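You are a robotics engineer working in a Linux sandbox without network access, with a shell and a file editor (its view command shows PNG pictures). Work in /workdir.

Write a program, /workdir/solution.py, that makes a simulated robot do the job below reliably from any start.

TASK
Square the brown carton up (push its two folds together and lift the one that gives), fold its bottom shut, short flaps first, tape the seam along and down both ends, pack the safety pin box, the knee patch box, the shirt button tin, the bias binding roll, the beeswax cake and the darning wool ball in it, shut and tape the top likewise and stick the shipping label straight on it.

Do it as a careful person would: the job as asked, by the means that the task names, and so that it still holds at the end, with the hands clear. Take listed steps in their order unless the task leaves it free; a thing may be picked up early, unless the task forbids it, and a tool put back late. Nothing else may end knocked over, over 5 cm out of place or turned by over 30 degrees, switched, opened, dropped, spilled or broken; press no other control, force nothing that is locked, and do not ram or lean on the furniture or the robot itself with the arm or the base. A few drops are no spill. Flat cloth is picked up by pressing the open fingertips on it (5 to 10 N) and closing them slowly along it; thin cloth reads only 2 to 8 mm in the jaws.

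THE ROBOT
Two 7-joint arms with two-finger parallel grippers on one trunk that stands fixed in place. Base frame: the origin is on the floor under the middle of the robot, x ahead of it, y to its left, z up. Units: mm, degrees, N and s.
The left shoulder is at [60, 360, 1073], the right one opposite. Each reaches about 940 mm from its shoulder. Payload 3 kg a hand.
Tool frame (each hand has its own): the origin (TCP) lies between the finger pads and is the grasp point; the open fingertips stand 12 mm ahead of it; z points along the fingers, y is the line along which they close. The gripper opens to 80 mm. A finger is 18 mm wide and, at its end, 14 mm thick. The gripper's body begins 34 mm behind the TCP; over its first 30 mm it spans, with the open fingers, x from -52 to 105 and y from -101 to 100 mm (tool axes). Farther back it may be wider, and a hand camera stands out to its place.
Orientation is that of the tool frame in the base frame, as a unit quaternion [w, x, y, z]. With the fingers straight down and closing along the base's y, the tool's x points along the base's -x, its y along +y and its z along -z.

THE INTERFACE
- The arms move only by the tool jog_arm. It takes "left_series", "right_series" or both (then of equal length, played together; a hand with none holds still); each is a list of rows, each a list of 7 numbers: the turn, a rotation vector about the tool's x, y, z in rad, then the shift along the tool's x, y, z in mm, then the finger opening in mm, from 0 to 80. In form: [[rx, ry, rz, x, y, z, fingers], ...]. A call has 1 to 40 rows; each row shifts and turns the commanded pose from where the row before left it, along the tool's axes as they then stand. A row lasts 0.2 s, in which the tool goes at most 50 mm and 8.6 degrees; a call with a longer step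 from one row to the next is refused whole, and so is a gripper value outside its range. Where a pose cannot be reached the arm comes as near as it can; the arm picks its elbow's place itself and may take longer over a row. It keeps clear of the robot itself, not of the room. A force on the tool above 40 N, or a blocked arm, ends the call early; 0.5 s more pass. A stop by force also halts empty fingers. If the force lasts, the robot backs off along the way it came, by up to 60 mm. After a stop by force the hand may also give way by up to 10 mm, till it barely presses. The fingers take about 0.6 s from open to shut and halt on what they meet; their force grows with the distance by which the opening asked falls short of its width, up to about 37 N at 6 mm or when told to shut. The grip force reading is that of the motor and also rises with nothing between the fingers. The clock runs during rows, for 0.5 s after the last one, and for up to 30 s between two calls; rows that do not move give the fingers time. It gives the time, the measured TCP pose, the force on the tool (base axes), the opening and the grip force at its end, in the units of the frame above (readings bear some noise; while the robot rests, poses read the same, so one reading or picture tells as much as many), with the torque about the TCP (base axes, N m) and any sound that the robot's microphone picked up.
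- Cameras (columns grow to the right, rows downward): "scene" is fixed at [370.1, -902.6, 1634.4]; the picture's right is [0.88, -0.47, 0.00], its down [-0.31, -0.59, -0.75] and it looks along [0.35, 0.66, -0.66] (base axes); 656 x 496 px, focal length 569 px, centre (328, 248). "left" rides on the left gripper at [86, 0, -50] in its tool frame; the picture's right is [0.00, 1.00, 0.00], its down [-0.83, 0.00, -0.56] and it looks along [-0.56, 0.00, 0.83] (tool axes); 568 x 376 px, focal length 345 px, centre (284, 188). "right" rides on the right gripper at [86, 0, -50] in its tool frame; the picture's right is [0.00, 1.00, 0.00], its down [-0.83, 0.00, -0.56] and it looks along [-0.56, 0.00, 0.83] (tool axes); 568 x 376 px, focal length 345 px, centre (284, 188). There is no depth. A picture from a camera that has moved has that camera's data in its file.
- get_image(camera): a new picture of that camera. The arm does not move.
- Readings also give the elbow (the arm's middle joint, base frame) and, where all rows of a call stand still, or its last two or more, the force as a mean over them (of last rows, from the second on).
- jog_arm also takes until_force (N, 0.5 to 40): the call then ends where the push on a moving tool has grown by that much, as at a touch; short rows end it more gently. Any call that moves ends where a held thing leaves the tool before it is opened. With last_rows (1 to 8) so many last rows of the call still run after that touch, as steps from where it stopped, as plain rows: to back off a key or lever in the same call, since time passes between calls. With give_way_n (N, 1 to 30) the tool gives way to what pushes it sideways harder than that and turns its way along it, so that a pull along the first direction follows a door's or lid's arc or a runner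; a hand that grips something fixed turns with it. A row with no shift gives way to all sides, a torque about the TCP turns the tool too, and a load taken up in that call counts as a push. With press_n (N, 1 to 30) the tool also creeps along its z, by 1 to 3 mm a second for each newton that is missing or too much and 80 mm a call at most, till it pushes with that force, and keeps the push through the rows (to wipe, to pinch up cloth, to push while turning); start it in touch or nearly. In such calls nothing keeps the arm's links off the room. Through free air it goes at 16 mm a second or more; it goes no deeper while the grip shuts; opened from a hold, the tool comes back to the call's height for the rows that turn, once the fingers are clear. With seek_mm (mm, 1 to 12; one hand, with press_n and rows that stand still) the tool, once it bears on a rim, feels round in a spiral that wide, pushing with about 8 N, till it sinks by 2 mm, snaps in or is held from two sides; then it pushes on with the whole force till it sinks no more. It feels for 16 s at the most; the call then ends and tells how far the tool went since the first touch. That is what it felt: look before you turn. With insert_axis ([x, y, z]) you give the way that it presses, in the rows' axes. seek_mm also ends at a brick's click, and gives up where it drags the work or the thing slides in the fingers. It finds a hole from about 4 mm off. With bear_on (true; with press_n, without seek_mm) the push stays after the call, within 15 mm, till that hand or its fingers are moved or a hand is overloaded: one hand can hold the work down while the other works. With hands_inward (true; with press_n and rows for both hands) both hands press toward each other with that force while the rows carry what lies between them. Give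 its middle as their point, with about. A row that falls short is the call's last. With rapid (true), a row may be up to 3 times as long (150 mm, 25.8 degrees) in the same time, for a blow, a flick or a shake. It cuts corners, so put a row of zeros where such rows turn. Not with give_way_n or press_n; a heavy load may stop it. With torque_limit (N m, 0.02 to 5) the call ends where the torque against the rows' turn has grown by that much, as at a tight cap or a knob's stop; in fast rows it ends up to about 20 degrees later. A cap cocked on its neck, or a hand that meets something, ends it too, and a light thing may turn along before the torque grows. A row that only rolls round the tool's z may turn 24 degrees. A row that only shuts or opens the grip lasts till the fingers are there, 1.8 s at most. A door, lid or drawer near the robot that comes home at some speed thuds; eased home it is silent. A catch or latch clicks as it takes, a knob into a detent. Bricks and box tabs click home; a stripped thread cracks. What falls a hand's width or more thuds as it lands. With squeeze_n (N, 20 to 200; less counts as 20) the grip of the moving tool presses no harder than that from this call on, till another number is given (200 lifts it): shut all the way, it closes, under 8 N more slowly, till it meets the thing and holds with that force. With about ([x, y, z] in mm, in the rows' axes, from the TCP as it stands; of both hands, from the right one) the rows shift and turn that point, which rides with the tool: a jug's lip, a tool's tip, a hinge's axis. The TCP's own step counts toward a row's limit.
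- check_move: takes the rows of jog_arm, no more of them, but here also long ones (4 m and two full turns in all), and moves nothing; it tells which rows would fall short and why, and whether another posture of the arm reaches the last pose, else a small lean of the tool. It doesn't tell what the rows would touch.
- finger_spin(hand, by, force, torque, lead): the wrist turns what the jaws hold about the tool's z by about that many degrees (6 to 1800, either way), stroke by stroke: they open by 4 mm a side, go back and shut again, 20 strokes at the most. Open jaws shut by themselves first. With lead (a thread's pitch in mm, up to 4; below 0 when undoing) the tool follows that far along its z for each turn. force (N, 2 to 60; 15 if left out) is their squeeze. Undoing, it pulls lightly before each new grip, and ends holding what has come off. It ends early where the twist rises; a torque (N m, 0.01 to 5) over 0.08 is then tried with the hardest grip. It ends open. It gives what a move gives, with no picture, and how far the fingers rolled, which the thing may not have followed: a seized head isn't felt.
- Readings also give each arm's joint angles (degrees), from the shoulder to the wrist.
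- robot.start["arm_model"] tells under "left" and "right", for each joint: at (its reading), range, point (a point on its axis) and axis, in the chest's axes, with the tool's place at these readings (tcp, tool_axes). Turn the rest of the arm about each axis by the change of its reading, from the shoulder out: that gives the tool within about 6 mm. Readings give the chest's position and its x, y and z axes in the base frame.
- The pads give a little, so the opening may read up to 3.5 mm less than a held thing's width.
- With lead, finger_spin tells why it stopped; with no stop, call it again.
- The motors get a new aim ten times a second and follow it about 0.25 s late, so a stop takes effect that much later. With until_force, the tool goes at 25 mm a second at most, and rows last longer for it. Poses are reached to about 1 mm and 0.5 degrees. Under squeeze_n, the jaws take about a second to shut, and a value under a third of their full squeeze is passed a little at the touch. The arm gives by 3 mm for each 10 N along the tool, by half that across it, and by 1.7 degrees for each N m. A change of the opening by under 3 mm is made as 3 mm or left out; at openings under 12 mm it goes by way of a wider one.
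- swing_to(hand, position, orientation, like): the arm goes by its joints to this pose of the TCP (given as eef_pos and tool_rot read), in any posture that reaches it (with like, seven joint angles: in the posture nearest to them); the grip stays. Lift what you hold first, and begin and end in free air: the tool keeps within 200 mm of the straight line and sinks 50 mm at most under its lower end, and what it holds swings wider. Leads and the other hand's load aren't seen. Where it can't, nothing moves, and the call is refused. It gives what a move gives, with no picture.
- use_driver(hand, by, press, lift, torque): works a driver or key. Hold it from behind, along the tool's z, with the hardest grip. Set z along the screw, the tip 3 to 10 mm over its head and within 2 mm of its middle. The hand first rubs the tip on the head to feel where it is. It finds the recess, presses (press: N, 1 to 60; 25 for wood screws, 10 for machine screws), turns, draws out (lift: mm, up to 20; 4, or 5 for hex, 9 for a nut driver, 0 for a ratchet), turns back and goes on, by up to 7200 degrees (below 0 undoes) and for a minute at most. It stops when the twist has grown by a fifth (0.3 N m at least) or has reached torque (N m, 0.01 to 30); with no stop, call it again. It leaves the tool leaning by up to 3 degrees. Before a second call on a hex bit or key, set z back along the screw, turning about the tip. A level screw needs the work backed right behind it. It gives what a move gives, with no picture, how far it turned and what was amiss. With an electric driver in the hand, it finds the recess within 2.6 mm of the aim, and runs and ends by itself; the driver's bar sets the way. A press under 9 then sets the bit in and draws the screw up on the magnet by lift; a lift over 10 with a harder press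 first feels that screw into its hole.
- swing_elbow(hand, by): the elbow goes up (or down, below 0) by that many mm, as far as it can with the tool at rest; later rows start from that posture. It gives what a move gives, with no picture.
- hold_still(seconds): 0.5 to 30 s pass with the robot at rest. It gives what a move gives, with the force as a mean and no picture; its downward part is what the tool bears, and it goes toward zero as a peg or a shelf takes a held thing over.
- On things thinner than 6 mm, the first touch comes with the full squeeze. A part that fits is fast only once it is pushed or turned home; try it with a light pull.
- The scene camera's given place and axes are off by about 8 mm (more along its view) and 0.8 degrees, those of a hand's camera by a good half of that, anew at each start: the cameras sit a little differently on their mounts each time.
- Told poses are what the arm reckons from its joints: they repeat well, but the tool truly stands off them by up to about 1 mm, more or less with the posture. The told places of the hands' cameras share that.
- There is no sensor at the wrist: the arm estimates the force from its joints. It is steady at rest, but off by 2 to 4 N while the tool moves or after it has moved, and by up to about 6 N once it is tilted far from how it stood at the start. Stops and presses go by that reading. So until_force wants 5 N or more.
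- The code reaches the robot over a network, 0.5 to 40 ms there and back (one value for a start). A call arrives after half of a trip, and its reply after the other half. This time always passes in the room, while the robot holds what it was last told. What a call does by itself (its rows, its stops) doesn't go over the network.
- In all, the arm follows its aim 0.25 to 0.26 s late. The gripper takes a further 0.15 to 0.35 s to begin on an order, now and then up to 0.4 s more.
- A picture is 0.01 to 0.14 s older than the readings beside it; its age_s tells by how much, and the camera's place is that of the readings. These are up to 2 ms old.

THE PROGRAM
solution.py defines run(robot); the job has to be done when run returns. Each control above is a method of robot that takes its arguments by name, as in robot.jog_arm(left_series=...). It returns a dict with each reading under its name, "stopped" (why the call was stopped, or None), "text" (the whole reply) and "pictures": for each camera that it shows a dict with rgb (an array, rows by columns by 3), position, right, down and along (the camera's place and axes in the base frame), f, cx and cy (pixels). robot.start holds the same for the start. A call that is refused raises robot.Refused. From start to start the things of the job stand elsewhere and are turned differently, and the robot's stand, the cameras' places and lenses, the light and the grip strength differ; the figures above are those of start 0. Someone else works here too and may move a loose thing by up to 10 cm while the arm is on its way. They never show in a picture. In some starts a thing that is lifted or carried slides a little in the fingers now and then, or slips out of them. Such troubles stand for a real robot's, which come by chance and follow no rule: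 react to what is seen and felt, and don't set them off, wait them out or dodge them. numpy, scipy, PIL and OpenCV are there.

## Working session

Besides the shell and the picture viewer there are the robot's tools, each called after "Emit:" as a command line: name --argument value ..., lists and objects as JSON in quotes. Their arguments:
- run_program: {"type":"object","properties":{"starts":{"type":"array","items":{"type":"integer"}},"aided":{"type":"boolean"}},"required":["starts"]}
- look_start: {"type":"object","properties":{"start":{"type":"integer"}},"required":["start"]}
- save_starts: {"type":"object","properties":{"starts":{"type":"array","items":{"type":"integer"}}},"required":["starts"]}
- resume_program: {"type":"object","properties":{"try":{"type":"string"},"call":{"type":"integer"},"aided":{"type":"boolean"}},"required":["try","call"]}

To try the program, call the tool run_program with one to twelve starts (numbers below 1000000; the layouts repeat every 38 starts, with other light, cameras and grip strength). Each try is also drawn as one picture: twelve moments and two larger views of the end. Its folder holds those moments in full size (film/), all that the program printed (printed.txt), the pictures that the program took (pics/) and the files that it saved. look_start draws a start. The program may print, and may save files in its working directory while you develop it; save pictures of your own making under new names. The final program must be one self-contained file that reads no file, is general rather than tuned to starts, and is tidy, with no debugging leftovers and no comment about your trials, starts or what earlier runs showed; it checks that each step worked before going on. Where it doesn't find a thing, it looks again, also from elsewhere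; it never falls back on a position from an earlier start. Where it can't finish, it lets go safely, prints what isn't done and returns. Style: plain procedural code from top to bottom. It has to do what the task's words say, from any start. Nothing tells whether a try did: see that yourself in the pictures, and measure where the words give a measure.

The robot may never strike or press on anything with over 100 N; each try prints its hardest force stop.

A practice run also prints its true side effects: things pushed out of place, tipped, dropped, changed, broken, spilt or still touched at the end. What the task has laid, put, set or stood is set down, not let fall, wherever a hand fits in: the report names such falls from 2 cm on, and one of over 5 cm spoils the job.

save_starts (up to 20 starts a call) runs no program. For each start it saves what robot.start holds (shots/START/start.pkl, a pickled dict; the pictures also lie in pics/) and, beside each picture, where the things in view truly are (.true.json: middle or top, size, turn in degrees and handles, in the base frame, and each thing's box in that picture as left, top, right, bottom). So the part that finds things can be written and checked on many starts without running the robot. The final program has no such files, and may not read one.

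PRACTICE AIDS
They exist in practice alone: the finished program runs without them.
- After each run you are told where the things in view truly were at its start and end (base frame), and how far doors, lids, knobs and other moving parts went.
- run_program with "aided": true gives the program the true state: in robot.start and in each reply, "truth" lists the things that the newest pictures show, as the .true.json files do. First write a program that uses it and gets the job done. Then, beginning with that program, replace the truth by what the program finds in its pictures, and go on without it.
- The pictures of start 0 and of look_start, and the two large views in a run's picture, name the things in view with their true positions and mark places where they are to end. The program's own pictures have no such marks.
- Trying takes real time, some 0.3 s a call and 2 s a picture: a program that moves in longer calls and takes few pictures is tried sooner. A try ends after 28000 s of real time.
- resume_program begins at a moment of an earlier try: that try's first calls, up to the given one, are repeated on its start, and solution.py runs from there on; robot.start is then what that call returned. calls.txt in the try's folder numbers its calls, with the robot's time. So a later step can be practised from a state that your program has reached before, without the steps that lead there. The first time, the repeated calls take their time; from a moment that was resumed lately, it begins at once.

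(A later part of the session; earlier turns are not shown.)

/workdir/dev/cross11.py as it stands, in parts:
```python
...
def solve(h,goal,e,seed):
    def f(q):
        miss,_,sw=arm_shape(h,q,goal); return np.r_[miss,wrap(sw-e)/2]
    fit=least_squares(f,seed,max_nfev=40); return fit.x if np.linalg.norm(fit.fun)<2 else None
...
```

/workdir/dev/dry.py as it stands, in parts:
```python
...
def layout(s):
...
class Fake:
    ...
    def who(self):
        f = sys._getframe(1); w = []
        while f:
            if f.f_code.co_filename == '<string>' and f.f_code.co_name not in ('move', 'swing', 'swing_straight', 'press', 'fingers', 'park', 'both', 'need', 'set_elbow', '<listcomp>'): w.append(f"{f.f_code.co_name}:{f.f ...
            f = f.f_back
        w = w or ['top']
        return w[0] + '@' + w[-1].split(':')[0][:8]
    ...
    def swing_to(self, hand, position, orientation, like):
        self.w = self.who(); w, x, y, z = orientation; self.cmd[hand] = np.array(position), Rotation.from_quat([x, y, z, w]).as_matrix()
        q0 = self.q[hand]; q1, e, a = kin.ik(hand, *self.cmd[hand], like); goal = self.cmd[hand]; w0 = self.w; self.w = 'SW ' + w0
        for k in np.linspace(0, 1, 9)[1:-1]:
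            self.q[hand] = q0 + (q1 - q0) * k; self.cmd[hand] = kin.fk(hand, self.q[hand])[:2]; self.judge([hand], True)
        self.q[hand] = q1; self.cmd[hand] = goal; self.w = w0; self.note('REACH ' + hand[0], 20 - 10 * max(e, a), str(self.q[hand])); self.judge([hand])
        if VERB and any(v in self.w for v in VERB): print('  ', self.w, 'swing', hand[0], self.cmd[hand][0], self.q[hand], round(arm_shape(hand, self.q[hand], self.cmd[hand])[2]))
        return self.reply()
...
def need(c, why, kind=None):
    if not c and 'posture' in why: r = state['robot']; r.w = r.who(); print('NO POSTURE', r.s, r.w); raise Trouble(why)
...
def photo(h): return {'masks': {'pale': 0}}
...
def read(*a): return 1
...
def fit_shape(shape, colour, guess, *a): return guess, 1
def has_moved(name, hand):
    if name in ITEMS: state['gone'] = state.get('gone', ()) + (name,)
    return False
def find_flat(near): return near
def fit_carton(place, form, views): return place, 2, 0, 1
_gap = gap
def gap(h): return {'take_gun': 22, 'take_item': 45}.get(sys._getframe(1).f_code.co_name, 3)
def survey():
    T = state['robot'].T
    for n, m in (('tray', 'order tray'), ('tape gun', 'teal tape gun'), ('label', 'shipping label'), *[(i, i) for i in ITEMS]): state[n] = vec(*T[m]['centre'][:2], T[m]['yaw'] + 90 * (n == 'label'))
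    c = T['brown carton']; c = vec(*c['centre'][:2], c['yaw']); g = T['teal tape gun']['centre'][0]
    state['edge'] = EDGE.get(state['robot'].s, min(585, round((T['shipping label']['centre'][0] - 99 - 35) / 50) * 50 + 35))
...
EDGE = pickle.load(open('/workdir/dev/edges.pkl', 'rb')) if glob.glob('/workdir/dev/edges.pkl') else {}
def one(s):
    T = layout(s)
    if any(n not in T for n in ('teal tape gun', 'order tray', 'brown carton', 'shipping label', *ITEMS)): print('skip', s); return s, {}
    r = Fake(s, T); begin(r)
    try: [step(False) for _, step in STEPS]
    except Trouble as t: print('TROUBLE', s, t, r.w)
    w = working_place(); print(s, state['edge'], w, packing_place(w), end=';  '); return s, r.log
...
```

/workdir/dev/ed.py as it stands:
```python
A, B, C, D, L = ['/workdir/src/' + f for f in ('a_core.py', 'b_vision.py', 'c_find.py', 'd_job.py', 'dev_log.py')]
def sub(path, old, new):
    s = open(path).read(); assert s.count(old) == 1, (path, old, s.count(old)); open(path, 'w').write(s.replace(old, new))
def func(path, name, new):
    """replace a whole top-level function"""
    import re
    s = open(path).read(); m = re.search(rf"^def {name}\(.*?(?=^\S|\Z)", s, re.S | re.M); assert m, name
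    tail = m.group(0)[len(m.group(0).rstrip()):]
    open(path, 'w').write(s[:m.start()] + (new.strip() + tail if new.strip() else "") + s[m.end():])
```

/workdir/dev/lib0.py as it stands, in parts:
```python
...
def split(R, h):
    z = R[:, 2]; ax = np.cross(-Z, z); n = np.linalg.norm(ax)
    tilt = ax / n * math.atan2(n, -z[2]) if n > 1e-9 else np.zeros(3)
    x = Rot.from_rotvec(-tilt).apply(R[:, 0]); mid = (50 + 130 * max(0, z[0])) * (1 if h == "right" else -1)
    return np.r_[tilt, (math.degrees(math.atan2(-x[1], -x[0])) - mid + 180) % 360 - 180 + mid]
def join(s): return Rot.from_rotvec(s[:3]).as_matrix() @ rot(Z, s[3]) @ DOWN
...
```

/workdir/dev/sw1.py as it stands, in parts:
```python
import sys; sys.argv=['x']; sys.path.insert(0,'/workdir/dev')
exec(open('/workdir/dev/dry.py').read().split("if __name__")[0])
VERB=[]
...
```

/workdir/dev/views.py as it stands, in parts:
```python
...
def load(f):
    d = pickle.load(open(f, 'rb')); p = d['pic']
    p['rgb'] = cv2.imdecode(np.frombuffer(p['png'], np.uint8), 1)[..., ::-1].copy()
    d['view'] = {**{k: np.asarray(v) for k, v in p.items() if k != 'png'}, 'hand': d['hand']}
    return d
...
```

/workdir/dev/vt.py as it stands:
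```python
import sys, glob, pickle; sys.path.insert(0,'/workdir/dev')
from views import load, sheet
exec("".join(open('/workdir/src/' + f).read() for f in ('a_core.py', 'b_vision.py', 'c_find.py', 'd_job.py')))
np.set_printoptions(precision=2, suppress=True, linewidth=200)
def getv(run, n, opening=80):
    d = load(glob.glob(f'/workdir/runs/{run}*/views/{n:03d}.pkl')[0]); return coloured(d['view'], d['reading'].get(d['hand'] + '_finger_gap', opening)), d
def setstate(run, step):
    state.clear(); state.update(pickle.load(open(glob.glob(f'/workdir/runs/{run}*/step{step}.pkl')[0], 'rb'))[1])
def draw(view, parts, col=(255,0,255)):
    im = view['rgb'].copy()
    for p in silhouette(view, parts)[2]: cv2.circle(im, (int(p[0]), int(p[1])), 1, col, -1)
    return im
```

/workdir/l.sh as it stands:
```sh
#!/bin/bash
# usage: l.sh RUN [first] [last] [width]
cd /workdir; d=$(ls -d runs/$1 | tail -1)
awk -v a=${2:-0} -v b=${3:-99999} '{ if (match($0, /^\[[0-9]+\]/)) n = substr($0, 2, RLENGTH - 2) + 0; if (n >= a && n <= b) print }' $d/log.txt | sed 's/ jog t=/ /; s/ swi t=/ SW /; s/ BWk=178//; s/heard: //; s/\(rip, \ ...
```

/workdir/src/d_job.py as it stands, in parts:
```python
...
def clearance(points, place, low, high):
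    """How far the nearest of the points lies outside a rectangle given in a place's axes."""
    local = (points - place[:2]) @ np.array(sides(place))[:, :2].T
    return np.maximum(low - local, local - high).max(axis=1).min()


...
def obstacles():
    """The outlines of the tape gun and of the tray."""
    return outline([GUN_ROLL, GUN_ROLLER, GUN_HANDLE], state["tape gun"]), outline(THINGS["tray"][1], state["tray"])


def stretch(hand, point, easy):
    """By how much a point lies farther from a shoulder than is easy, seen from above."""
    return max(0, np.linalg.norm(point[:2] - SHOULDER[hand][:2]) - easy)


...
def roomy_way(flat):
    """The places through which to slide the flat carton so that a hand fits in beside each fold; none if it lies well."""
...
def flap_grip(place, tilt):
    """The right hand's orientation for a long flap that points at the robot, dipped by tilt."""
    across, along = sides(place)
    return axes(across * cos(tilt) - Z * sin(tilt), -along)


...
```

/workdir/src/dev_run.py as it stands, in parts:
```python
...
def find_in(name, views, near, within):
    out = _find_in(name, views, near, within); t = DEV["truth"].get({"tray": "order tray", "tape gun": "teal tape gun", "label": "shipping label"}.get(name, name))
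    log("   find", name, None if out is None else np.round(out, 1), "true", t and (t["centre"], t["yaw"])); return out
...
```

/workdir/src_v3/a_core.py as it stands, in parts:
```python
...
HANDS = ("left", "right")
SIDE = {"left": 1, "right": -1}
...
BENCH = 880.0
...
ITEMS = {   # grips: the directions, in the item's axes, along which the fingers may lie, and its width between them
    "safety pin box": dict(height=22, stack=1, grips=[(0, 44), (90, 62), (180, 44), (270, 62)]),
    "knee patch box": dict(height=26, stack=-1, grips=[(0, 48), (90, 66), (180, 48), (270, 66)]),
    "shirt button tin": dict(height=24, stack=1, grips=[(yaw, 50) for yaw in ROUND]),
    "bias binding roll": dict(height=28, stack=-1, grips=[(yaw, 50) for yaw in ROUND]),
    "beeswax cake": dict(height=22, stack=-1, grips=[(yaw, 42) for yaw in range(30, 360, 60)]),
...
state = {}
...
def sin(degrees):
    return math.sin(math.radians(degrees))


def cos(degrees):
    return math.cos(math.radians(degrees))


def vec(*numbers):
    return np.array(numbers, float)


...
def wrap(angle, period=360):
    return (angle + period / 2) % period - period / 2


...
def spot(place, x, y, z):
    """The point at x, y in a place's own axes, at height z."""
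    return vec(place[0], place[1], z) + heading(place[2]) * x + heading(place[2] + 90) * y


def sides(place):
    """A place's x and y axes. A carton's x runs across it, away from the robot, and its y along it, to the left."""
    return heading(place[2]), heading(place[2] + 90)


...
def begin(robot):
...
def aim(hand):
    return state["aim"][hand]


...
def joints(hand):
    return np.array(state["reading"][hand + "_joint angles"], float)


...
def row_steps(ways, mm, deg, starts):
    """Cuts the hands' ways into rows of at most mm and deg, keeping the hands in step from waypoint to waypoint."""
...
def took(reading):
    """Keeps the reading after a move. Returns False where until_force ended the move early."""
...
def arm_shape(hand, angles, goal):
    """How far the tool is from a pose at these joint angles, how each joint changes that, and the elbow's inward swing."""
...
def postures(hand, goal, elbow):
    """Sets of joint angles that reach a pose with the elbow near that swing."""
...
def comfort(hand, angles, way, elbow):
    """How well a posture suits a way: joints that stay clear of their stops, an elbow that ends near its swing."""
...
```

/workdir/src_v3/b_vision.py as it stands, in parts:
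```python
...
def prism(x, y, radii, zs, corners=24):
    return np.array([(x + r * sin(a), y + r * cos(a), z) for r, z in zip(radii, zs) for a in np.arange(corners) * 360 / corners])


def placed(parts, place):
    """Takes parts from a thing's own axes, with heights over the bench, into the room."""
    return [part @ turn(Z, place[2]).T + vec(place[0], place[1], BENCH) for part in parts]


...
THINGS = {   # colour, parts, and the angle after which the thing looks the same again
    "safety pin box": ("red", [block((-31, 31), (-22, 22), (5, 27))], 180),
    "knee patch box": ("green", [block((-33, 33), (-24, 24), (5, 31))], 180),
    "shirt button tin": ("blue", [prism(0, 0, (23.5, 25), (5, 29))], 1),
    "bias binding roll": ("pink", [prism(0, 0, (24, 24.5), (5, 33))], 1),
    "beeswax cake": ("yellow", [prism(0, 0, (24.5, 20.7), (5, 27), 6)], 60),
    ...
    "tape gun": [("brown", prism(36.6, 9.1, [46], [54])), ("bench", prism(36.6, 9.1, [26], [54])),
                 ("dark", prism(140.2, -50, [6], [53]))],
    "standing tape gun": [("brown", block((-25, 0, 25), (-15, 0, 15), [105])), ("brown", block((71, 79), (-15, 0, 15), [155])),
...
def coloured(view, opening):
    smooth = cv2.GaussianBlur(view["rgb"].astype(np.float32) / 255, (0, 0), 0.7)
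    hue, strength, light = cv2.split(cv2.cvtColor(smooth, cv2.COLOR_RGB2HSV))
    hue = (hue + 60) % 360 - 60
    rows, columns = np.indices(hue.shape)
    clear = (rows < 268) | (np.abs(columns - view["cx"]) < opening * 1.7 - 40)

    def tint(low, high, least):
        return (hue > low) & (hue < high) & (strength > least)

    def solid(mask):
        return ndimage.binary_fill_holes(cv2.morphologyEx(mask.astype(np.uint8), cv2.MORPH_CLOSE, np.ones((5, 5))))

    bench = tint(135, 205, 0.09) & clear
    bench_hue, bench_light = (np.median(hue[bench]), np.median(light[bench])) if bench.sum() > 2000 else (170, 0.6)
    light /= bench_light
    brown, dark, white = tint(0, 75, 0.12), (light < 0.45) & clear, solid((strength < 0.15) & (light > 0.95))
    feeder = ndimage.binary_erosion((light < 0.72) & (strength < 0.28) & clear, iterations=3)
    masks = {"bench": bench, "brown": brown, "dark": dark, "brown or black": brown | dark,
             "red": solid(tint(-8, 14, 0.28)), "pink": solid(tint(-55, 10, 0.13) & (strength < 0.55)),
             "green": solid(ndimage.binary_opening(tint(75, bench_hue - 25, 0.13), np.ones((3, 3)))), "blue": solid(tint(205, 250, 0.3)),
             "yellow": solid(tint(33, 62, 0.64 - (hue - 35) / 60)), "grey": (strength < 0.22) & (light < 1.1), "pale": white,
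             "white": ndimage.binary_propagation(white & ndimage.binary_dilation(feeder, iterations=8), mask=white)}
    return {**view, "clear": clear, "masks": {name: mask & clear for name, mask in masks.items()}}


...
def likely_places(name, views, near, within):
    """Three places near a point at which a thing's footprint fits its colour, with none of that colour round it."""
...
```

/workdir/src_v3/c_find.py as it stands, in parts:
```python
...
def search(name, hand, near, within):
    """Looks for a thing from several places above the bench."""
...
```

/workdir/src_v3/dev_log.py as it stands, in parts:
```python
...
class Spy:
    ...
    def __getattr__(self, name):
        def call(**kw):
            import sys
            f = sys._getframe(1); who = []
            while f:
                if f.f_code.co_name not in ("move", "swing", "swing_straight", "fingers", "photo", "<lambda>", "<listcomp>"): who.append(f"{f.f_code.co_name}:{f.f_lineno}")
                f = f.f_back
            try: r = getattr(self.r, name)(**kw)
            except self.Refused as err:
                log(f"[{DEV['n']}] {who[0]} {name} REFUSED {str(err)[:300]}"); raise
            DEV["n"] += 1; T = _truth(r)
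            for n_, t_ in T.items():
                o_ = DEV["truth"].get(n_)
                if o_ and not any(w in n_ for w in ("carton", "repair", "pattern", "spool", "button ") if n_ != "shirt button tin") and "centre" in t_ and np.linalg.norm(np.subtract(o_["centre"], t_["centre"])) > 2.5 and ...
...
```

```bash
cd /workdir; python3 - <<'E'
import sys; sys.path.insert(0,'dev')
from ed import *
sub(B, '''("dark", prism(140.2, -50, [6], [53]))],''', '''("dim", prism(140.2, -50, [6], [53]))],''')
sub(B, '''"dark": dark, "brown or black": brown | dark,''', '''"dark": dark, "dim": light < 0.68, "brown or black": brown | dark,''')
func(A, 'swing_straight', '''
def swing_like(hand, goal, angles):
    """Takes a hand to a pose by its joints, in the posture nearest to these angles. Returns whether it could."""
    x, y, z, w = Rotation.from_matrix(goal[1]).as_quat()
    try:
        reading = state["robot"].swing_to(hand=hand, position=goal[0].tolist(), orientation=[w, x, y, z], like=list(angles))
    except state["robot"].Refused:
        return False
    state["aim"][hand] = goal[:2]
    return took(reading)


def swing_straight(hand, goal, then=(), elbow=0, allowed=lambda angles: True):
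    """Swings a hand to a pose, in a posture that suits the way it then has to go. Returns whether it could."""
    choices = []
    for change in (0, 25, -25, 50, -50):
        choices += [(comfort(hand, angles, [goal, *then], elbow), list(angles))
                    for angles in filter(allowed, postures(hand, goal, elbow + change))]
        if choices and max(choices)[0] > 12:
            break
    need(choices, "no posture reaches a pose")
    return any(swing_like(hand, goal, angles) for _, angles in sorted(choices, reverse=True)[:4])
''')
func(C, 'has_moved', '''
def has_moved(name, hand):
    """Finds a thing again, from where the hand is or else from above. Returns whether the hand has to aim anew."""
    before, over, angles = state[name], aim(hand), joints(hand)
    place, in_place = find_in(name, [photo(hand)], before, 125), True
    if place is None:
        place = search(name, hand, before, 200)
        in_place = swing_like(hand, over, angles)
    state[name] = vec(*place[:2], before[2] + wrap(place[2] - before[2], THINGS[name][2]))
    return not in_place or np.abs(state[name] - before).max() > 15
''')
sub(L, '"swing", "swing_straight",', '"swing", "swing_straight", "swing_like", "<genexpr>",')
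s = open('dev/dry.py').read().replace("'swing', 'swing_straight',", "'swing', 'swing_straight', 'swing_like', '<genexpr>',").replace("def one(s):", "VERB = []\ndef one(s):"); open('dev/dry.py','w').write(s)
E
cat > /tmp/t.py <<'E'
import sys; sys.path.insert(0,'/workdir/dev')
from vt import *
import os
for run in sorted(glob.glob('/workdir/runs/092_*')):
    name = os.path.basename(run); setstate(name, 1)
    ns = [d['n'] for d in (pickle.load(open(f, 'rb')) for f in sorted(glob.glob(run + '/views/*.pkl'))) if any('find_flat' in w for w in d['who'])]
    for a, b in zip(ns[::2], ns[1::2]):
        views = [getv(name, n)[0] for n in (a, b)]; near = state['box']
        colour, parts, period = THINGS['flat carton']
        gs = likely_places('flat carton', views, near, 250)
        fits = [fit_shape(lambda x: placed(parts, x), colour, g, (10, 10, 8), views) for g in gs]
        print(name, a, ' | '.join(f"{np.round(p)} {s:.2f}" for p, s in fits))
E
python3 /tmp/t.py
```

```text
092_start42 36 [ 657. -129.   -2.] 0.77 | [ 584. -126.   -2.] 0.64 | [ 657. -129.   -2.] 0.76
092_start45 36 [656. -69.   1.] 0.85 | [ 708. -131.   90.] 0.32 | [718.  -6.  89.] 0.37
092_start46 36 [657. -28.  25.] 0.78 | [657. -28.  25.] 0.77 | [ 709. -139.   25.] 0.57
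092_start48 36 [596. -27.   5.] 0.86 | [596. -27.   5.] 0.85 | [ 603. -118.    5.] 0.70
092_start50 34 [559. -75.   9.] 0.88 | [ 567. -127.    9.] 0.74 | [559. -75.   9.] 0.87
092_start50 44 [615.  -7.  18.] 0.85 | [615.  -7.  18.] 0.84 | [600.  36.  18.] 0.74
092_start50 54 [613.  -2.  28.] 0.79 | [613.  -2.  28.] 0.80 | [613.  -2.  28.] 0.78
092_start51 36 [736. -38.   1.] 0.82 | [736. -39.   1.] 0.82 | [736. -38.   1.] 0.83
092_start51 65 [717. -33. 174.] 0.82 | [717. -33. 174.] 0.79 | [724.  40. 174.] 0.70
092_start51 75 [733. -38.   0.] 0.80 | [733. -37.   0.] 0.79 | [733. -37.   0.] 0.80
092_start51 104 [711. -32. 173.] 0.83 | [711. -32. 173.] 0.82 | [720.  40. 173.] 0.71
092_start51 114 [733. -38.  -0.] 0.81 | [733. -38.  -0.] 0.82 | [733. -38.  -0.] 0.81
092_start51 143 [711. -32. 173.] 0.81 | [711. -32. 173.] 0.80 | [720.  40. 173.] 0.73
092_start51 153 [732. -36.   0.] 0.86 | [732. -36.   0.] 0.86 | [732. -36.  -0.] 0.80
092_start52 36 [735. -30.  -1.] 0.77 | [735. -30.  -1.] 0.77 | [736.  28.  -1.] 0.62
092_start53 36 [705. -23.   2.] 0.79 | [705. -23.   2.] 0.80 | [ 708. -112.    2.] 0.58
092_start53 46 [707. -26. 173.] 0.68 | [707. -26. 173.] 0.69 | [ 696. -121.  173.] 0.59
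092_start53 56 [708. -26. 170.] 0.81 | [708. -26. 170.] 0.83 | [708. -25. 170.] 0.81
092_start55 36 [652. -75.  22.] 0.83 | [652. -76.  22.] 0.78 | [ 695. -184.   22.] 0.57
092_start56 36 [664. -65.  11.] 0.73 | [664. -65.  11.] 0.74 | [664. -64.  11.] 0.75
092_start72 36 [ 685. -196.   12.] 0.92 | [ 636. -271.  102.] 0.93 | [ 668. -122.   13.] 0.79
092_start72 46 [ 766. -230.  110.] 0.77 | [ 766. -230.  110.] 0.78 | [ 765. -230.  110.] 0.74
092_start72 56 [ 686. -198.   16.] 0.77 | [656. -92.  16.] 0.69 | [ 642. -276.  106.] 0.88
092_start75 36 [ 708. -119.    0.] 0.95 | [ 760. -182.   91.] 0.39 | [ 644. -182.   90.] 0.97
092_start75 46 [ 771. -175.   92.] 0.81 | [ 771. -175.   92.] 0.86 | [ 772. -175.   92.] 0.80
092_start75 56 [ 703. -117.  152.] 0.88 | [ 703. -116.  152.] 0.89 | [ 703. -117.  152.] 0.88
```

```bash
cd /workdir; cat > dev/ways.py <<'E'
import sys; sys.path.insert(0,'/workdir/dev')
import dry
from dry import *
def setup(s):
    T = layout(s); r = Fake(s, T); begin(r)
    for n, m in (('tray', 'order tray'), ('tape gun', 'teal tape gun'), ('label', 'shipping label'), *[(i, i) for i in ITEMS]): state[n] = vec(*T[m]['centre'][:2], T[m]['yaw'] + 90 * (n == 'label'))
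    state['edge'] = EDGE.get(s, 585)
    c = T['brown carton']; c = vec(*c['centre'][:2], c['yaw']); flat = vec(*spot(c, 75, 0, 0)[:2], c[2] + 90)
    for f in sorted(glob.glob('/workdir/runs/09*_start*/step1.pkl')):
        if int(f.split('_start')[1].split('/')[0]) % 38 == s:
            st = pickle.load(open(f, 'rb'))[1]; flat = st['box']; state.update({k: st[k] for k in ('tray', 'tape gun', 'edge', *ITEMS)})
    return T, flat
def rooms(place):
    gun, tray = obstacles()
    return f"free t{clearance(tray, place, vec(-121, -185), vec(121, 185)):4.0f} g{clearance(gun, place, vec(-121, -185), vec(121, 185)):4.0f} hands g{clearance(gun, place, vec(-105, -223), vec(105, 0)):4.0f} t{clearance(tray, place, vec(-36, 0), vec(36, 218)):4.0f} far {sum(stretch(hand, spot(place, 0, 185 * SIDE[hand], 0), 740) for hand in HANDS):3.0f}"
def job(s):
    T, flat = setup(s); t0 = time.time(); way = roomy_way(flat); gun, tray = obstacles()
    out = f"{s:2d} e{state['edge']} {str(flat):18s} {rooms(flat)}"
    if way:
        m = [min(clearance(o, p, vec(-121, -185), vec(121, 185)) for leg in zip(way, way[1:]) for p in np.linspace(*leg, 20)[1:]) for o in (tray, gun)]
        out += f" -> {str(way[-1]):18s} {rooms(way[-1])} way t{m[0]:4.0f} g{m[1]:4.0f} {time.time() - t0:.0f}s"
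    return out
if __name__ == '__main__':
    from multiprocessing import Pool
    print("\n".join(Pool(2).map(job, eval(sys.argv[1]))))
E
OMP_NUM_THREADS=1 python3 dev/ways.py "range(38)"
```

```text
 0 e536 [ 696. -159.   20.] free t  25 g  33 hands g  -5 t  24 far   0 -> [ 656. -150.   10.] free t  31 g  53 hands g  15 t  14 far   0 way t  18 g  34 1s
 1 e484 [ 665. -164.   15.] free t  21 g  17 hands g -21 t  54 far   0 -> [ 624. -135.   20.] free t  21 g  54 hands g  16 t 106 far   0 way t  19 g  16 1s
 2 e388 [535. -85.   0.]   free t  53 g  36 hands g  -2 t  41 far   0 -> [608. -70.   0.]   free t  38 g  51 hands g  13 t  14 far   0 way t  38 g  37 2s
 3 e584 [727.   2.  10.]   free t  49 g  96 hands g  58 t  16 far   0
 4 e476 [ 662. -166.   -7.] free t  98 g   8 hands g -30 t  65 far   0 -> [ 656. -125.    0.] free t  60 g  54 hands g  16 t  27 far   0 way t  58 g  10 1s
 5 e484 [ 604. -200.  -16.] free t  59 g  18 hands g  28 t  30 far   0
 6 e532 [670. -53.   9.]   free t  33 g  49 hands g  11 t  27 far   0
 7 e532 [685. -85.   0.]   free t  77 g  34 hands g  -4 t  44 far   0 -> [652. -65.   0.]   free t  56 g  54 hands g  16 t  23 far   0 way t  56 g  35 1s
 8 e536 [699.  -5.  36.]   free t  60 g  57 hands g  20 t 111 far  35 -> [656. -30.   0.]   free t  65 g  55 hands g  17 t  74 far   0 way t  62 g  55 1s
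 9 e380 [615.   2. 120.]   free t   4 g 178 hands g 210 t 119 far 108 -> [ 660. -135.    0.] free t 129 g  53 hands g  15 t 101 far   0 way t  11 g  20 2s
10 e436 [591. -37.  -8.]   free t  42 g  23 hands g -15 t  17 far   0 -> [596. -25.   5.]   free t  11 g  48 hands g  10 t   9 far   0 way t  10 g  23 1s
11 e532 [731.   0.   0.]   free t  94 g  28 hands g -10 t  70 far   0 -> [652.  25.   0.]   free t  69 g  53 hands g  15 t  38 far   0 way t  69 g  29 1s
12 e432 [559. -75.   8.]   free t  44 g   6 hands g -32 t  80 far   0 -> [612.   0.  30.]   free t  12 g  46 hands g   9 t  73 far   0 way t  12 g   7 1s
13 e432 [588. -34.  27.]   free t   7 g  48 hands g  10 t  81 far   0 -> [732. -35.   0.]   free t  16 g  51 hands g  13 t  17 far   0 way t  -9 g  -3 1s
14 e376 [535. -35.  -0.]   free t  36 g  35 hands g  -3 t   3 far   0 -> [736. -30.  -5.]   free t  20 g  52 hands g  14 t  14 far   0 way t  20 g  36 2s
15 e428 [601. -45.  18.]   free t  26 g  23 hands g -15 t  32 far   0 -> [708. -25. -15.]   free t  19 g  55 hands g  17 t  31 far   0 way t  18 g  12 1s
16 e585 [670. -90.  62.]   free t  97 g 126 hands g 142 t 178 far  55 -> [ 705. -115.    0.] free t  68 g  56 hands g  18 t  35 far   0 way t  31 g  22 0s
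17 e532 [728. -77.  30.]   free t  34 g  26 hands g  -7 t  31 far  31 -> [652. -75.   0.]   free t  49 g  51 hands g  13 t  16 far   0 way t  20 g  29 1s
18 e484 [639. -81.  36.]   free t  62 g  11 hands g -12 t  99 far   0 -> [664. -65.   0.]   free t  35 g  55 hands g  17 t  35 far   0 way t  28 g  11 1s
19 e585 [ 607. -153.  -14.] free t  65 g   6 hands g -27 t  32 far   0 -> [ 745. -130.   15.] free t  51 g  21 hands g  15 t  18 far   0 way t  12 g   9 0s
20 e585 [ 635. -135.    0.] free t  21 g  35 hands g  -3 t -12 far   0 -> [ 725. -135.    0.] free t  21 g  35 hands g  -3 t  -4 far   0 way t  21 g  35 0s
21 e585 [ 685. -185.    0.] free t  61 g  26 hands g -12 t  57 far   0 -> [ 705. -155.    0.] free t  34 g  56 hands g  18 t  29 far   0 way t  34 g  28 0s
22 e585 [ 581. -169.   -8.] free t  31 g  45 hands g   8 t  -2 far   0 -> [ 705. -175.    0.] free t  31 g  53 hands g  15 t  12 far   0 way t  20 g  45 0s
23 e585 [619.   7.  11.]   free t  32 g  57 hands g  19 t   2 far   0 -> [705.   5.  -5.]   free t  24 g  53 hands g  15 t  15 far   0 way t  24 g  38 0s
24 e585 [701. -72.  16.]   free t  42 g  62 hands g  24 t  65 far   0
25 e585 [ 567. -148.    0.] free t  79 g  31 hands g  -7 t  58 far   0 -> [ 705. -125.    0.] free t  51 g  54 hands g  16 t  24 far   0 way t  51 g  32 0s
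26 e585 [ 716. -131.   10.] free t  74 g  41 hands g   3 t  41 far   0 -> [ 705. -115.    0.] free t  62 g  55 hands g  17 t  29 far   0 way t  56 g  41 0s
27 e532 [ 685. -135.   -0.] free t  32 g  36 hands g  -2 t  18 far   0 -> [ 652. -125.    5.] free t  23 g  53 hands g  15 t  25 far   0 way t  23 g  36 1s
28 e585 [ 735. -188.   21.] free t  67 g  18 hands g -17 t  80 far   1 -> [ 705. -175.    0.] free t  84 g  52 hands g  14 t  70 far   0 way t  60 g  19 0s
29 e585 [661.   3.  12.]   free t  50 g  38 hands g  -0 t  24 far   0 -> [705.  25.   5.]   free t  42 g  50 hands g  12 t  10 far   0 way t  35 g  38 0s
30 e585 [ 592. -171.    2.] free t 141 g   8 hands g -30 t 108 far   0 -> [ 705. -120.    0.] free t  88 g  57 hands g  19 t  61 far   0 way t  88 g  11 0s
31 e585 [ 635. -185.    0.] free t  26 g  36 hands g  -2 t  -0 far   0
32 e585 [585. -35.   0.]   free t 109 g  26 hands g -12 t  81 far   0 -> [705.  -5.   0.]   free t  79 g  56 hands g  18 t  46 far   0 way t  79 g  28 0s
33 e585 [614. -37.  71.]   free t 109 g  98 hands g 114 t 194 far  35 -> [705. -30.   0.]   free t 105 g  53 hands g  15 t  90 far   0 way t  77 g  25 0s
34 e584 [ 694. -199.  -10.] free t  29 g   7 hands g   1 t  15 far  25 -> [ 684. -195.   20.] free t  16 g  50 hands g  12 t  12 far   0 way t  14 g   8 0s
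35 e585 [651. -73.   1.]   free t  88 g  -9 hands g -47 t  55 far   0 -> [745. -15.  -5.]   free t  19 g  57 hands g  19 t  30 far   0 way t  -1 g  -5 0s
36 e585 [535. -35.   0.]   free t  39 g  26 hands g -12 t  15 far   0 -> [705.  -5.   0.]   free t  30 g  56 hands g  18 t  14 far   0 way t  29 g  28 0s
37 e584 [ 734. -134.   -0.] free t  78 g  36 hands g  -2 t  45 far   2 -> [ 704. -115.    0.] free t  59 g  55 hands g  17 t  43 far   0 way t  59 g  37 0s
```

```bash
cd /workdir; OMP_NUM_THREADS=1 python3 dev/st2.py; ./l.sh 092_start56 | tail -14
```

```text
560 -60 -20   25 j0 e   4 |  25 j0 e -32 |  25 j0 e -51 |  25 j0 e -62 
560 -60 0   21 j4 e   4 |  21 j4 e  31 |  20 j4 e -43 |  20 j4 e -53 
560 -60 15   -4 j6 e   1 |  15 j4 e  26 |  13 j4 e -28 |  10 j4 e -59 
560 -60 30  -17 j6 e   5 |   9 j5 e  22 |  13 j4 e  33 |  12 j4 e -31 
560 -160 -20   22 j4 e   6 |  22 j4 e  29 |  22 j4 e -55 |  22 j4 e -53 
560 -160 0    8 j4 e   2 |   8 j4 e  25 |   7 j4 e -35 |   6 j4 e -51 
560 -160 15  -19 j6 e  13 |   4 j4 e  12 |   2 j4 e -34 |  -2 j4 e -66 
560 -160 30  -27 j7 e -17 | -27 j7 e -17 |   4 j4 e  31 |   2 j4 e -55 
600 -60 -20   25 j0 e   2 |  25 j0 e  25 |  25 j0 e  27 |  25 j0 e -51 
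600 -60 0   25 j0 e   1 |  25 j0 e  28 |  25 j0 e -42 |  25 j4 e -46 
600 -60 15   18 j4 e  -2 |  21 j4 e  26 |  20 j4 e  36 |  17 j4 e -45 
600 -60 30  -14 j6 e   1 | -16 j6 e  18 |  17 j4 e -37 |  16 j4 e -47 
600 -160 -20   25 j0 e   3 |  25 j0 e -35 |  25 j0 e -50 |  25 j0 e -60 
600 -160 0   14 j4 e  -1 |  14 j4 e  25 |  13 j4 e -36 |  12 j4 e -46 
600 -160 15  -14 j6 e   6 |  11 j5 e  14 |  12 j4 e  24 |   9 j4 e -33 
600 -160 30  -13 j6 e  -5 | -18 j6 e  30 |  11 j4 e  37 |  11 j4 e -39 
640 -60 -20   25 j0 e  -2 |  25 j0 e -38 |  25 j0 e -48 |  25 j0 e -76 
640 -60 0   25 j0 e  -1 |  25 j0 e  22 |  25 j0 e  12 |  25 j0 e -39 
640 -60 15   23 j4 e  -8 |  23 j5 e  23 |  25 j0 e -12 |  23 j5 e  20 
640 -60 30  -11 j6 e  12 | -11 j6 e  20 |  20 j5 e -41 |  21 j5 e -46 
640 -160 -20   25 j0 e   1 |  25 j0 e  27 |  25 j0 e -36 |  25 j0 e -21 
640 -160 0   20 j4 e  -3 |  21 j4 e  17 |  20 j4 e -27 |  20 j4 e -32 
640 -160 15  -93 j6 e  60 |   5 j5 e  16 |  16 j4 e -37 |  17 j5 e  31 
640 -160 30  -10 j6 e  10 | -17 j6 e -32 |  18 j5 e -42 |  18 j4 e -36 
680 -60 -20   25 j0 e -10 |  25 j0 e -17 |  25 j0 e -52 |  25 j0 e  -4 
680 -60 0   25 j0 e  -3 |  25 j0 e  12 |  25 j0 e  11 |  25 j0 e  18 
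680 -60 15   24 j5 e  -9 |  17 j5 e  29 |  25 j0 e -52 |  24 j5 e -77 
680 -60 30  -13 j6 e -20 |  -8 j6 e  30 |  -8 j6 e  29 |  -8 j6 e  30 
680 -160 -20   25 j0 e  -2 |  25 j0 e  14 |  25 j0 e  20 |  25 j0 e  19 
680 -160 0   25 j0 e  -5 |  25 j0 e  14 |  25 j0 e  23 |  25 j0 e -38 
680 -160 15  -15 j6 e  30 |-135 j6 e -98 |  22 j5 e -41 |  22 j5 e -39 
680 -160 30   -8 j6 e   7 |  -6 j6 e  23 |  -7 j6 e  32 |  22 j5 e -37 
[49] push_folds:829 96 |l 626,130,894.1 F=-0.6,7.2,0.5 g=40.0 |r 700,-248,937.5 F=0.1,-4.0,0.4 g=40.0
[50] push_folds:830 105 |l 641,50,898.9 F=-0.8,0.8,-0.1 g=40.0 |r 703,-260,1016.7 F=-2.4,-1.1,1.1 g=40.0
[51] push_folds:830 107 |l 632,101,898.6 F=-1.6,1.9,2.3 g=40.0 |r 700,-247,983.4 F=0.7,1.1,1.0 g=40.0
[52] push_folds:831 109 |l 631,101,898.4 F=-1.7,1.2,1.7 g=40.0 |r 705,-271,983.2 F=-0.1,0.3,0.4 g=40.0
[53] push_folds:832 111 |l 623,142,1091.3 F=1.4,-0.6,-0.4 g=40.0 |r 707,-283,1113.5 F=-1.3,0.5,-0.6 g=40.0
[54] square_up:844 photo left
[55] square_up:844 photo right
   fit lying [664.  -64.5  11.1] -> [669.1 -91.5  10.9] shear 36.0 share 1.00 [ 2. -0. -1. -2.]
==== 2 standing it on end call 55 cpu 13 [669.1 -91.5  10.9]
[56] park:305 SW 114 |l 420,430,1230.2 F=-0.4,-0.7,-1.7 g=40.0 q=-10,-34,-0,128,-0,86,-11
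[57] stand_on_end:874 SW 118 |r 510,-107,1123.6 F=0.1,0.1,0.0 g=40.0 q=-3,-25,33,148,-1,15,-67
[58] stand_on_end:875 119 |r 515,-107,993.8 F=-1.5,0.0,1.0 g=60.1 TIGHT r j6=-33
[59] stand_on_end:876 120 |r 522,-106,990.2 F=-2.1,2.0,0.7 g=60.1 TIGHT r j6=-33 <right hand out of reach, approached as far as the arm can: row 2 (row 2: joint 6 at its end (1 is at the sho
TROUBLE a pose was out of reach ['do:1486', 'stand_on_end:876', 'move:219']
```

```bash
cd /workdir; cat > /tmp/t.py <<'E'
import sys; sys.path.insert(0,'/workdir/dev')
from vt import *
setstate('092_start56', 2)
d = pickle.load(open('/workdir/runs/092_start56/views/055.pkl','rb')); print(d['reading'].keys())
state['reading'] = {'right_joint angles': [5,0,10,100,0,70,-80]}
flat, shear, box = state["box"], state["shear"], state["work"]; print(flat, shear, box)
across = sides(flat)[0]
flap = spot(flat, -109, 75 - 75 * cos(shear), BENCH + 5 + 150 * sin(shear))
end = spot(box, 154 * sin(shear) - 66, -75 * cos(shear), BENCH + 231)
way = [(flap - across * 50 + Z * 150, flap_grip(flat, 50)), (flap - across * 45 + Z * 20, flap_grip(flat, 32), 60), (flap + Z * 3, flap_grip(flat, 32)),
           (flap + Z * 60 + across * 10, flap_grip(flat, 45)), (flap + Z * 150 + across * 50, flap_grip(flat, 70)),
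           (end + Z * 70, flap_grip(box, 95)), (end + Z * 20, flap_grip(box, 95))]
for e in (0, 25, -25, 50, -50, -75):
    for q in postures('right', way[0], e):
        a = q.copy(); low, high = state["model"]['right']["range"].T; room = 25; j = 0
        for goal in row_steps({'right': way}, 25, 6, {'right': way[0]})['right']:
            for _ in range(2):
                miss, slope, swung = arm_shape('right', a, goal); a = a - slope.T @ np.linalg.solve(slope @ slope.T + 0.02 * np.eye(6), miss)
            sl = np.minimum(a - low, high - a)
            if sl.min() < room: room, j = sl.min(), sl.argmin() + 1
        print(e, np.round(q), f"room {room:.0f} j{j} swung {swung:.0f} comfort {comfort('right', q, way, 0):.1f}", np.round(a))
E
python3 /tmp/t.py; grep -h "stand_on_end.*swi" runs/092*/log.txt runs/088*/log.txt | cut -c1-130
```

```text
dict_keys(['stopped', 'text', 'taken'])
[669.1  -91.51  10.85] 36.018291990261545 [600.   -10.     4.75]
0 [ 28. -21.   0. 146. -35.  19. -43.] room 25 j0 swung -8 comfort -9.8 [  8.  19.  22.  85.  -5.  82. -64.]
0 [-152.   21. -180.  146.  -35.   19.  -43.] room -20 j1 swung -8 comfort -28.7 [-172.  -19. -158.   85.   -5.   82.  -64.]
25 [ -4. -25.  34. 148.  -0.  15. -68.] room -1 j6 swung -26 comfort -8.5 [-18.  28.  57.  84. -21.  85. -55.]
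25 [ 176.   25. -146.  148.   -0.   15.  -68.] room -12 j1 swung -26 comfort -24.6 [ 162.  -28. -123.   84.  -21.   85.  -55.]
25 [-11. -28.  42. 148.  12.  16. -77.] room -1 j6 swung -31 comfort -20.5 [-21.  32.  64.  84. -25.  86. -52.]
25 [ 169.   28. -138.  148.   12.   16.  -77.] room -5 j1 swung -31 comfort -24.9 [ 159.  -32. -116.   84.  -25.   86.  -52.]
25 [-15. -30.  48. 147.  21.  17. -83.] room -2 j6 swung 29 comfort -10.1 [-107.  -30.  119.   84.   27.   87.  -84.]
25 [ 165.   30. -132.  147.   21.   17.  -83.] room -2 j6 swung 29 comfort -14.1 [ 73.  30. -61.  84.  27.  87. -84.]
-25 [ 70. -26. -39. 143. -61.  31. -26.] room 25 j5 swung 19 comfort -11.5 [ 64.  24. -47.  84.  19.  84. -79.]
-25 [-110.   26.  141.  143.  -61.   31.  -26.] room 19 j3 swung 19 comfort -13.7 [-116.  -24.  133.   84.   19.   84.  -79.]
50 [-10. -27.  42. 148.  11.  16. -76.] room -1 j6 swung -31 comfort -12.7 [-21.  31.  63.  84. -25.  86. -52.]
50 [ 170.   27. -138.  148.   11.   16.  -76.] room -6 j1 swung -31 comfort -19.1 [ 159.  -31. -117.   84.  -25.   86.  -52.]
50 [-19. -31.  51. 147.  27.  18. -88.] room -2 j6 swung 30 comfort -10.9 [-106.  -31.  117.   83.   28.   87.  -84.]
50 [ 161.   31. -129.  147.   27.   18.  -88.] room -2 j6 swung 30 comfort -14.7 [ 74.  31. -63.  83.  28.  87. -84.]
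50 [-25. -35.  57. 146.  38.  20. -96.] room -3 j6 swung 32 comfort -17.9 [-105.  -32.  115.   83.   30.   88.  -85.]
50 [ 155.   35. -123.  146.   38.   20.  -96.] room -3 j6 swung 32 comfort -21.4 [ 75.  32. -65.  83.  30.  88. -85.]
-50 [ 80. -30. -47. 142. -67.  36. -22.] room 23 j5 swung 31 comfort -490.4 [ 74.  31. -63.  83.  28.  87. -84.]
-50 [-100.   30.  133.  142.  -67.   36.  -22.] room 23 j5 swung 34 comfort -433.9 [-104.  -33.  113.   83.   31.   88.  -86.]
-50 [ 72. -27. -41. 143. -62.  32. -25.] room 24 j5 swung 21 comfort -12.2 [ 66.  25. -50.  84.  20.  85. -80.]
-50 [-108.   27.  139.  143.  -62.   32.  -25.] room 22 j3 swung 21 comfort -14.3 [-114.  -25.  130.   84.   20.   85.  -80.]
-75 [ 85. -33. -51. 142. -70.  40. -21.] room -118 j6 swung -67 comfort -1824.8 [  98.   90. -123.  110. -140. -120.   60.]
-75 [-95.  33. 129. 142. -70.  40. -21.] room -149 j6 swung 111 comfort -1848.8 [-155. -122.  -19.   73. -141. -182.  -80.]
-75 [ 98. -44. -59. 141. -80.  52. -17.] room 7 j1 swung -44 comfort -6.9 [ 153.  -41. -104.   83.  -36.   90.  -46.]
-75 [-82.  44. 121. 141. -80.  52. -17.] room 25 j0 swung -44 comfort -5.4 [-27.  41.  76.  83. -36.  90. -46.]
-75 [ 91. -37. -55. 141. -74.  44. -19.] room -8 j1 swung -18 comfort -129.9 [ 170.  -24. -134.   84.  -14.   83.  -59.]
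-75 [-89.  37. 125. 141. -74.  44. -19.] room 25 j0 swung -18 comfort -130.9 [-10.  24.  46.  84. -14.  83. -59.]
[57] stand_on_end:874 swi t=115 |r 498,-134,1124.5 F=1.6,2.2,-0.1 g=40.0 q=58,-27,-26,145,-58,38,-16
[57] stand_on_end:874 swi t=113 |r 496,-81,1122.2 F=-0.5,-2.1,0.1 g=40.0 q=33,-19,2,142,-45,31,-21
[57] stand_on_end:874 swi t=118 |r 519,-105,1123.3 F=-1.3,-1.1,1.7 g=40.0 q=92,-39,-60,141,-71,35,-36
[56] stand_on_end:874 swi t=115 |r 439,-49,1125.2 F=-0.5,-0.1,-0.8 g=39.9 q=43,-24,-0,146,-46,34,-18
[74] stand_on_end:874 swi t=157 |r 481,-86,1123.2 F=-0.2,-0.3,2.4 g=40.0 q=-80,51,120,144,-79,46,-31
[176] stand_on_end:874 swi t=323 |r 571,-51,1121.5 F=-1.8,-0.1,0.9 g=40.0 q=-42,-21,72,131,-5,22,-50
[58] stand_on_end:874 swi t=120 |r 575,-40,1123.6 F=0.6,0.9,0.9 g=40.0 q=-47,-24,78,129,-0,23,-51
[78] stand_on_end:874 swi t=159 |r 549,-8,1124.1 F=0.5,0.9,0.3 g=40.0 q=29,-3,12,122,-46,43,-8
[57] stand_on_end:874 swi t=119 |r 512,-149,1124.5 F=0.7,-0.7,1.7 g=40.0 q=-89,52,120,145,-79,47,-34
[57] stand_on_end:874 swi t=118 |r 510,-107,1123.6 F=0.1,0.1,0.0 g=40.0 q=-3,-25,33,148,-1,15,-67
[57] stand_on_end:839 swi t=119 |r 510,-210,1124.5 F=3.1,-2.1,-0.6 g=40.0 q=18,-30,0,156,-6,14,-83 C[645, -108, 882]/-74/0 BWk=143
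[67] stand_on_end:839 swi t=139 |r 502,-140,1121.6 F=1.9,0.3,-2.4 g=40.0 q=57,-28,-28,146,-58,32,-23 C[656, -69, 882]/-85/0 BWk=14
[61] stand_on_end:839 swi t=131 |r 504,-110,1121.9 F=-0.7,-0.8,0.2 g=40.0 q=57,-24,-26,144,-56,29,-25 C[654, -30, 882]/-83/0 BWk=1
[77] stand_on_end:839 swi t=162 |r 454,-105,1123.2 F=1.4,-1.9,-1.1 g=40.0 q=43,-22,1,141,-47,55,4 C[623, -120, 882]/-115/0 BWk=143
[47] stand_on_end:839 swi t=97 |r 553,-132,1125.5 F=1.3,0.0,2.3 g=40.0 q=2,-18,23,144,0,13,-80 C[689, -31, 882]/-74/0 BWk=142 LW=3
[57] stand_on_end:839 swi t=114 |r 498,-146,1124.4 F=0.9,2.1,1.7 g=40.0 q=57,-29,-28,147,-59,35,-21 C[654, -81, 882]/-88/0 BWk=143
[48] stand_on_end:839 swi t=98 |r 574,-36,1125.5 F=-0.5,-0.4,-0.4 g=40.0 q=28,-5,4,128,-38,23,-36 C[720, 49, 882]/-80/0 BWk=143 LW
[77] stand_on_end:839 swi t=160 |r 456,-146,1126.1 F=0.5,1.5,1.8 g=40.0 q=38,-28,0,147,-47,49,-3 C[624, -149, 882]/-112/0 BWk=143 
[77] stand_on_end:839 swi t=161 |r 503,-60,1122.3 F=-0.8,2.1,-1.0 g=40.0 q=33,-17,2,140,-43,27,-26 C[655, 16, 882]/-84/0 BWk=144 L
[57] stand_on_end:839 swi t=114 |r 499,-68,1121.3 F=2.1,-0.9,-0.6 g=40.0 q=32,-18,2,142,-44,27,-26 C[652, 5, 882]/-85/0 BWk=144 LW
[78] stand_on_end:839 swi t=173 |r 507,-153,1124.2 F=-1.5,-0.4,0.5 g=40.1 q=61,-29,-32,146,-61,36,-20 C[665, -89, 882]/-89/0 BWk=1
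```

```bash
cd /workdir; cat >> /tmp/t.py <<'E'
for a in (vec(28,-21,0,146,-35,19,-43), vec(70,-26,-39,143,-61,31,-26)):
    for goal in row_steps({'right': way}, 25, 6, {'right': way[0]})['right']:
        for _ in range(2):
            miss, slope, swung = arm_shape('right', a, goal); a = a - slope.T @ np.linalg.solve(slope @ slope.T + 0.02 * np.eye(6), miss)
        print(np.round(goal[0]), np.round(a), round(np.linalg.norm(miss), 1), np.round(np.linalg.svd(slope)[1][-2:], 2))
E
python3 /tmp/t.py | tail -n +23
```

```text
-75 [ 85. -33. -51. 142. -70.  40. -21.] room -118 j6 swung -67 comfort -1824.8 [  98.   90. -123.  110. -140. -120.   60.]
-75 [-95.  33. 129. 142. -70.  40. -21.] room -149 j6 swung 111 comfort -1848.8 [-155. -122.  -19.   73. -141. -182.  -80.]
-75 [ 98. -44. -59. 141. -80.  52. -17.] room 7 j1 swung -44 comfort -6.9 [ 153.  -41. -104.   83.  -36.   90.  -46.]
-75 [-82.  44. 121. 141. -80.  52. -17.] room 25 j0 swung -44 comfort -5.4 [-27.  41.  76.  83. -36.  90. -46.]
-75 [ 91. -37. -55. 141. -74.  44. -19.] room -8 j1 swung -18 comfort -129.9 [ 170.  -24. -134.   84.  -14.   83.  -59.]
-75 [-89.  37. 125. 141. -74.  44. -19.] room 25 j0 swung -18 comfort -130.9 [-10.  24.  46.  84. -14.  83. -59.]
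[ 510. -107. 1123.] [ 28. -21.   0. 146. -35.  19. -43.] 0.0 [2.04 0.98]
[ 510. -107. 1123.] [ 28. -21.   0. 146. -35.  19. -43.] 0.0 [2.04 0.98]
[ 511. -107. 1102.] [ 21. -19.   5. 148. -45.  13. -33.] 5.6 [2.06 0.75]
[ 512. -107. 1080.] [ 10. -16.  13. 148. -62.   7. -17.] 8.4 [2.13 0.51]
[ 513. -107. 1058.] [ -2. -14.  24. 144. -88.   4.   9.] 10.8 [2.28 0.36]
[ 514. -107. 1037.] [  -5.  -11.   28.  141. -112.    7.   34.] 8.4 [2.29 0.49]
[ 514. -107. 1015.] [  -1.   -8.   28.  141. -126.   13.   49.] 7.4 [2.2  0.67]
[ 515. -106.  993.] [   1.   -5.   28.  142. -135.   19.   58.] 5.7 [2.13 0.84]
[ 537. -102.  985.] [   0.   -0.   28.  139. -136.   21.   57.] 1.2 [2.13 0.88]
[559. -98. 976.] [  -0.    4.   27.  135. -137.   22.   56.] 1.2 [2.13 0.92]
[563. -97. 995.] [  -1.    3.   26.  133. -126.   15.   44.] 6.3 [2.21 0.71]
[ 566.  -97. 1014.] [  -1.    2.   24.  133. -108.   10.   26.] 8.2 [2.31 0.56]
[ 569.  -96. 1033.] [ -2.  -1.  23. 135. -82.   7.   0.] 8.9 [2.36 0.47]
[ 577.  -95. 1051.] [ -0.  -3.  24. 137. -49.   9. -31.] 9.8 [2.18 0.45]
[ 585.  -93. 1069.] [  3.  -4.  23. 135. -28.  16. -50.] 12.4 [1.97 0.67]
[ 593.  -92. 1087.] [  5.  -3.  22. 130. -16.  25. -60.] 11.4 [1.91 0.99]
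[ 601.  -90. 1105.] [  5.  -2.  22. 124. -11.  34. -66.] 6.6 [1.86 1.28]
[ 608.  -89. 1123.] [  6.  -0.  22. 117.  -8.  44. -69.] 3.9 [1.84 1.53]
[ 613.  -85. 1135.] [  6.   2.  22. 110.  -7.  53. -69.] 1.9 [1.94 1.62]
[ 617.  -80. 1146.] [  6.   6.  22. 103.  -6.  62. -68.] 1.7 [2.16 1.57]
[ 621.  -76. 1158.] [  7.  10.  22.  95.  -6.  71. -67.] 1.7 [2.4  1.48]
[ 625.  -72. 1169.] [  8.  14.  22.  86.  -5.  80. -66.] 2.0 [2.66 1.37]
[ 629.  -68. 1181.] [  9.  20.  22.  76.  -5.  90. -64.] 2.4 [2.92 1.21]
[ 629.  -68. 1156.] [  8.  19.  22.  81.  -5.  86. -64.] 0.9 [2.85 1.28]
[ 629.  -68. 1131.] [  8.  19.  22.  85.  -5.  82. -64.] 0.8 [2.77 1.34]
[ 510. -107. 1123.] [ 70. -26. -39. 143. -61.  31. -26.] 0.0 [2.23 1.25]
[ 510. -107. 1123.] [ 70. -26. -39. 143. -61.  31. -26.] 0.0 [2.23 1.25]
[ 511. -107. 1102.] [ 67. -23. -38. 144. -69.  26. -17.] 4.6 [2.13 1.06]
[ 512. -107. 1080.] [ 64. -19. -37. 145. -81.  21.  -6.] 5.6 [2.05 0.87]
[ 513. -107. 1058.] [ 61. -16. -36. 144. -94.  18.   8.] 5.5 [2.   0.76]
[ 514. -107. 1037.] [  61.  -12.  -35.  144. -109.   18.   24.] 3.2 [1.98 0.74]
[ 514. -107. 1015.] [  63.   -9.  -36.  143. -122.   20.   39.] 2.7 [1.96 0.8 ]
[ 515. -106.  993.] [  65.   -6.  -37.  143. -132.   23.   51.] 3.6 [1.97 0.89]
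[ 537. -102.  985.] [  66.   -0.  -38.  139. -136.   21.   57.] 1.1 [1.95 0.85]
[559. -98. 976.] [  66.    5.  -39.  134. -139.   18.   63.] 1.4 [1.92 0.79]
[563. -97. 995.] [  66.    4.  -41.  132. -128.   12.   49.] 6.1 [1.84 0.6 ]
[ 566.  -97. 1014.] [  66.    2.  -44.  132. -109.    8.   27.] 8.2 [1.79 0.47]
[ 569.  -96. 1033.] [ 67.  -1. -45. 135. -83.   8.   0.] 7.5 [1.82 0.48]
[ 577.  -95. 1051.] [ 68.  -3. -44. 136. -56.  12. -26.] 8.4 [1.93 0.58]
[ 585.  -93. 1069.] [ 70.  -4. -45. 134. -37.  18. -43.] 11.5 [2.02 0.77]
[ 593.  -92. 1087.] [ 73.  -4. -46. 130. -25.  26. -54.] 10.2 [2.06 0.97]
[ 601.  -90. 1105.] [ 74.  -3. -47. 124. -16.  35. -62.] 8.1 [2.07 1.13]
[ 608.  -89. 1123.] [ 75.  -0. -47. 117.  -8.  44. -68.] 7.1 [2.09 1.24]
[ 613.  -85. 1135.] [ 75.   3. -48. 110.  -2.  53. -72.] 5.4 [2.18 1.3 ]
[ 617.  -80. 1146.] [ 73.   8. -48. 103.   4.  62. -74.] 5.1 [2.34 1.3 ]
[ 621.  -76. 1158.] [ 71.  13. -48.  95.   9.  71. -76.] 4.9 [2.56 1.26]
[ 625.  -72. 1169.] [ 67.  19. -48.  86.  14.  81. -78.] 4.6 [2.81 1.2 ]
[ 629.  -68. 1181.] [ 62.  25. -47.  76.  19.  92. -78.] 4.6 [3.08 1.09]
[ 629.  -68. 1156.] [ 63.  24. -47.  80.  18.  88. -78.] 1.0 [3.01 1.15]
[ 629.  -68. 1131.] [ 64.  24. -47.  84.  19.  84. -79.] 0.8 [2.93 1.21]
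```

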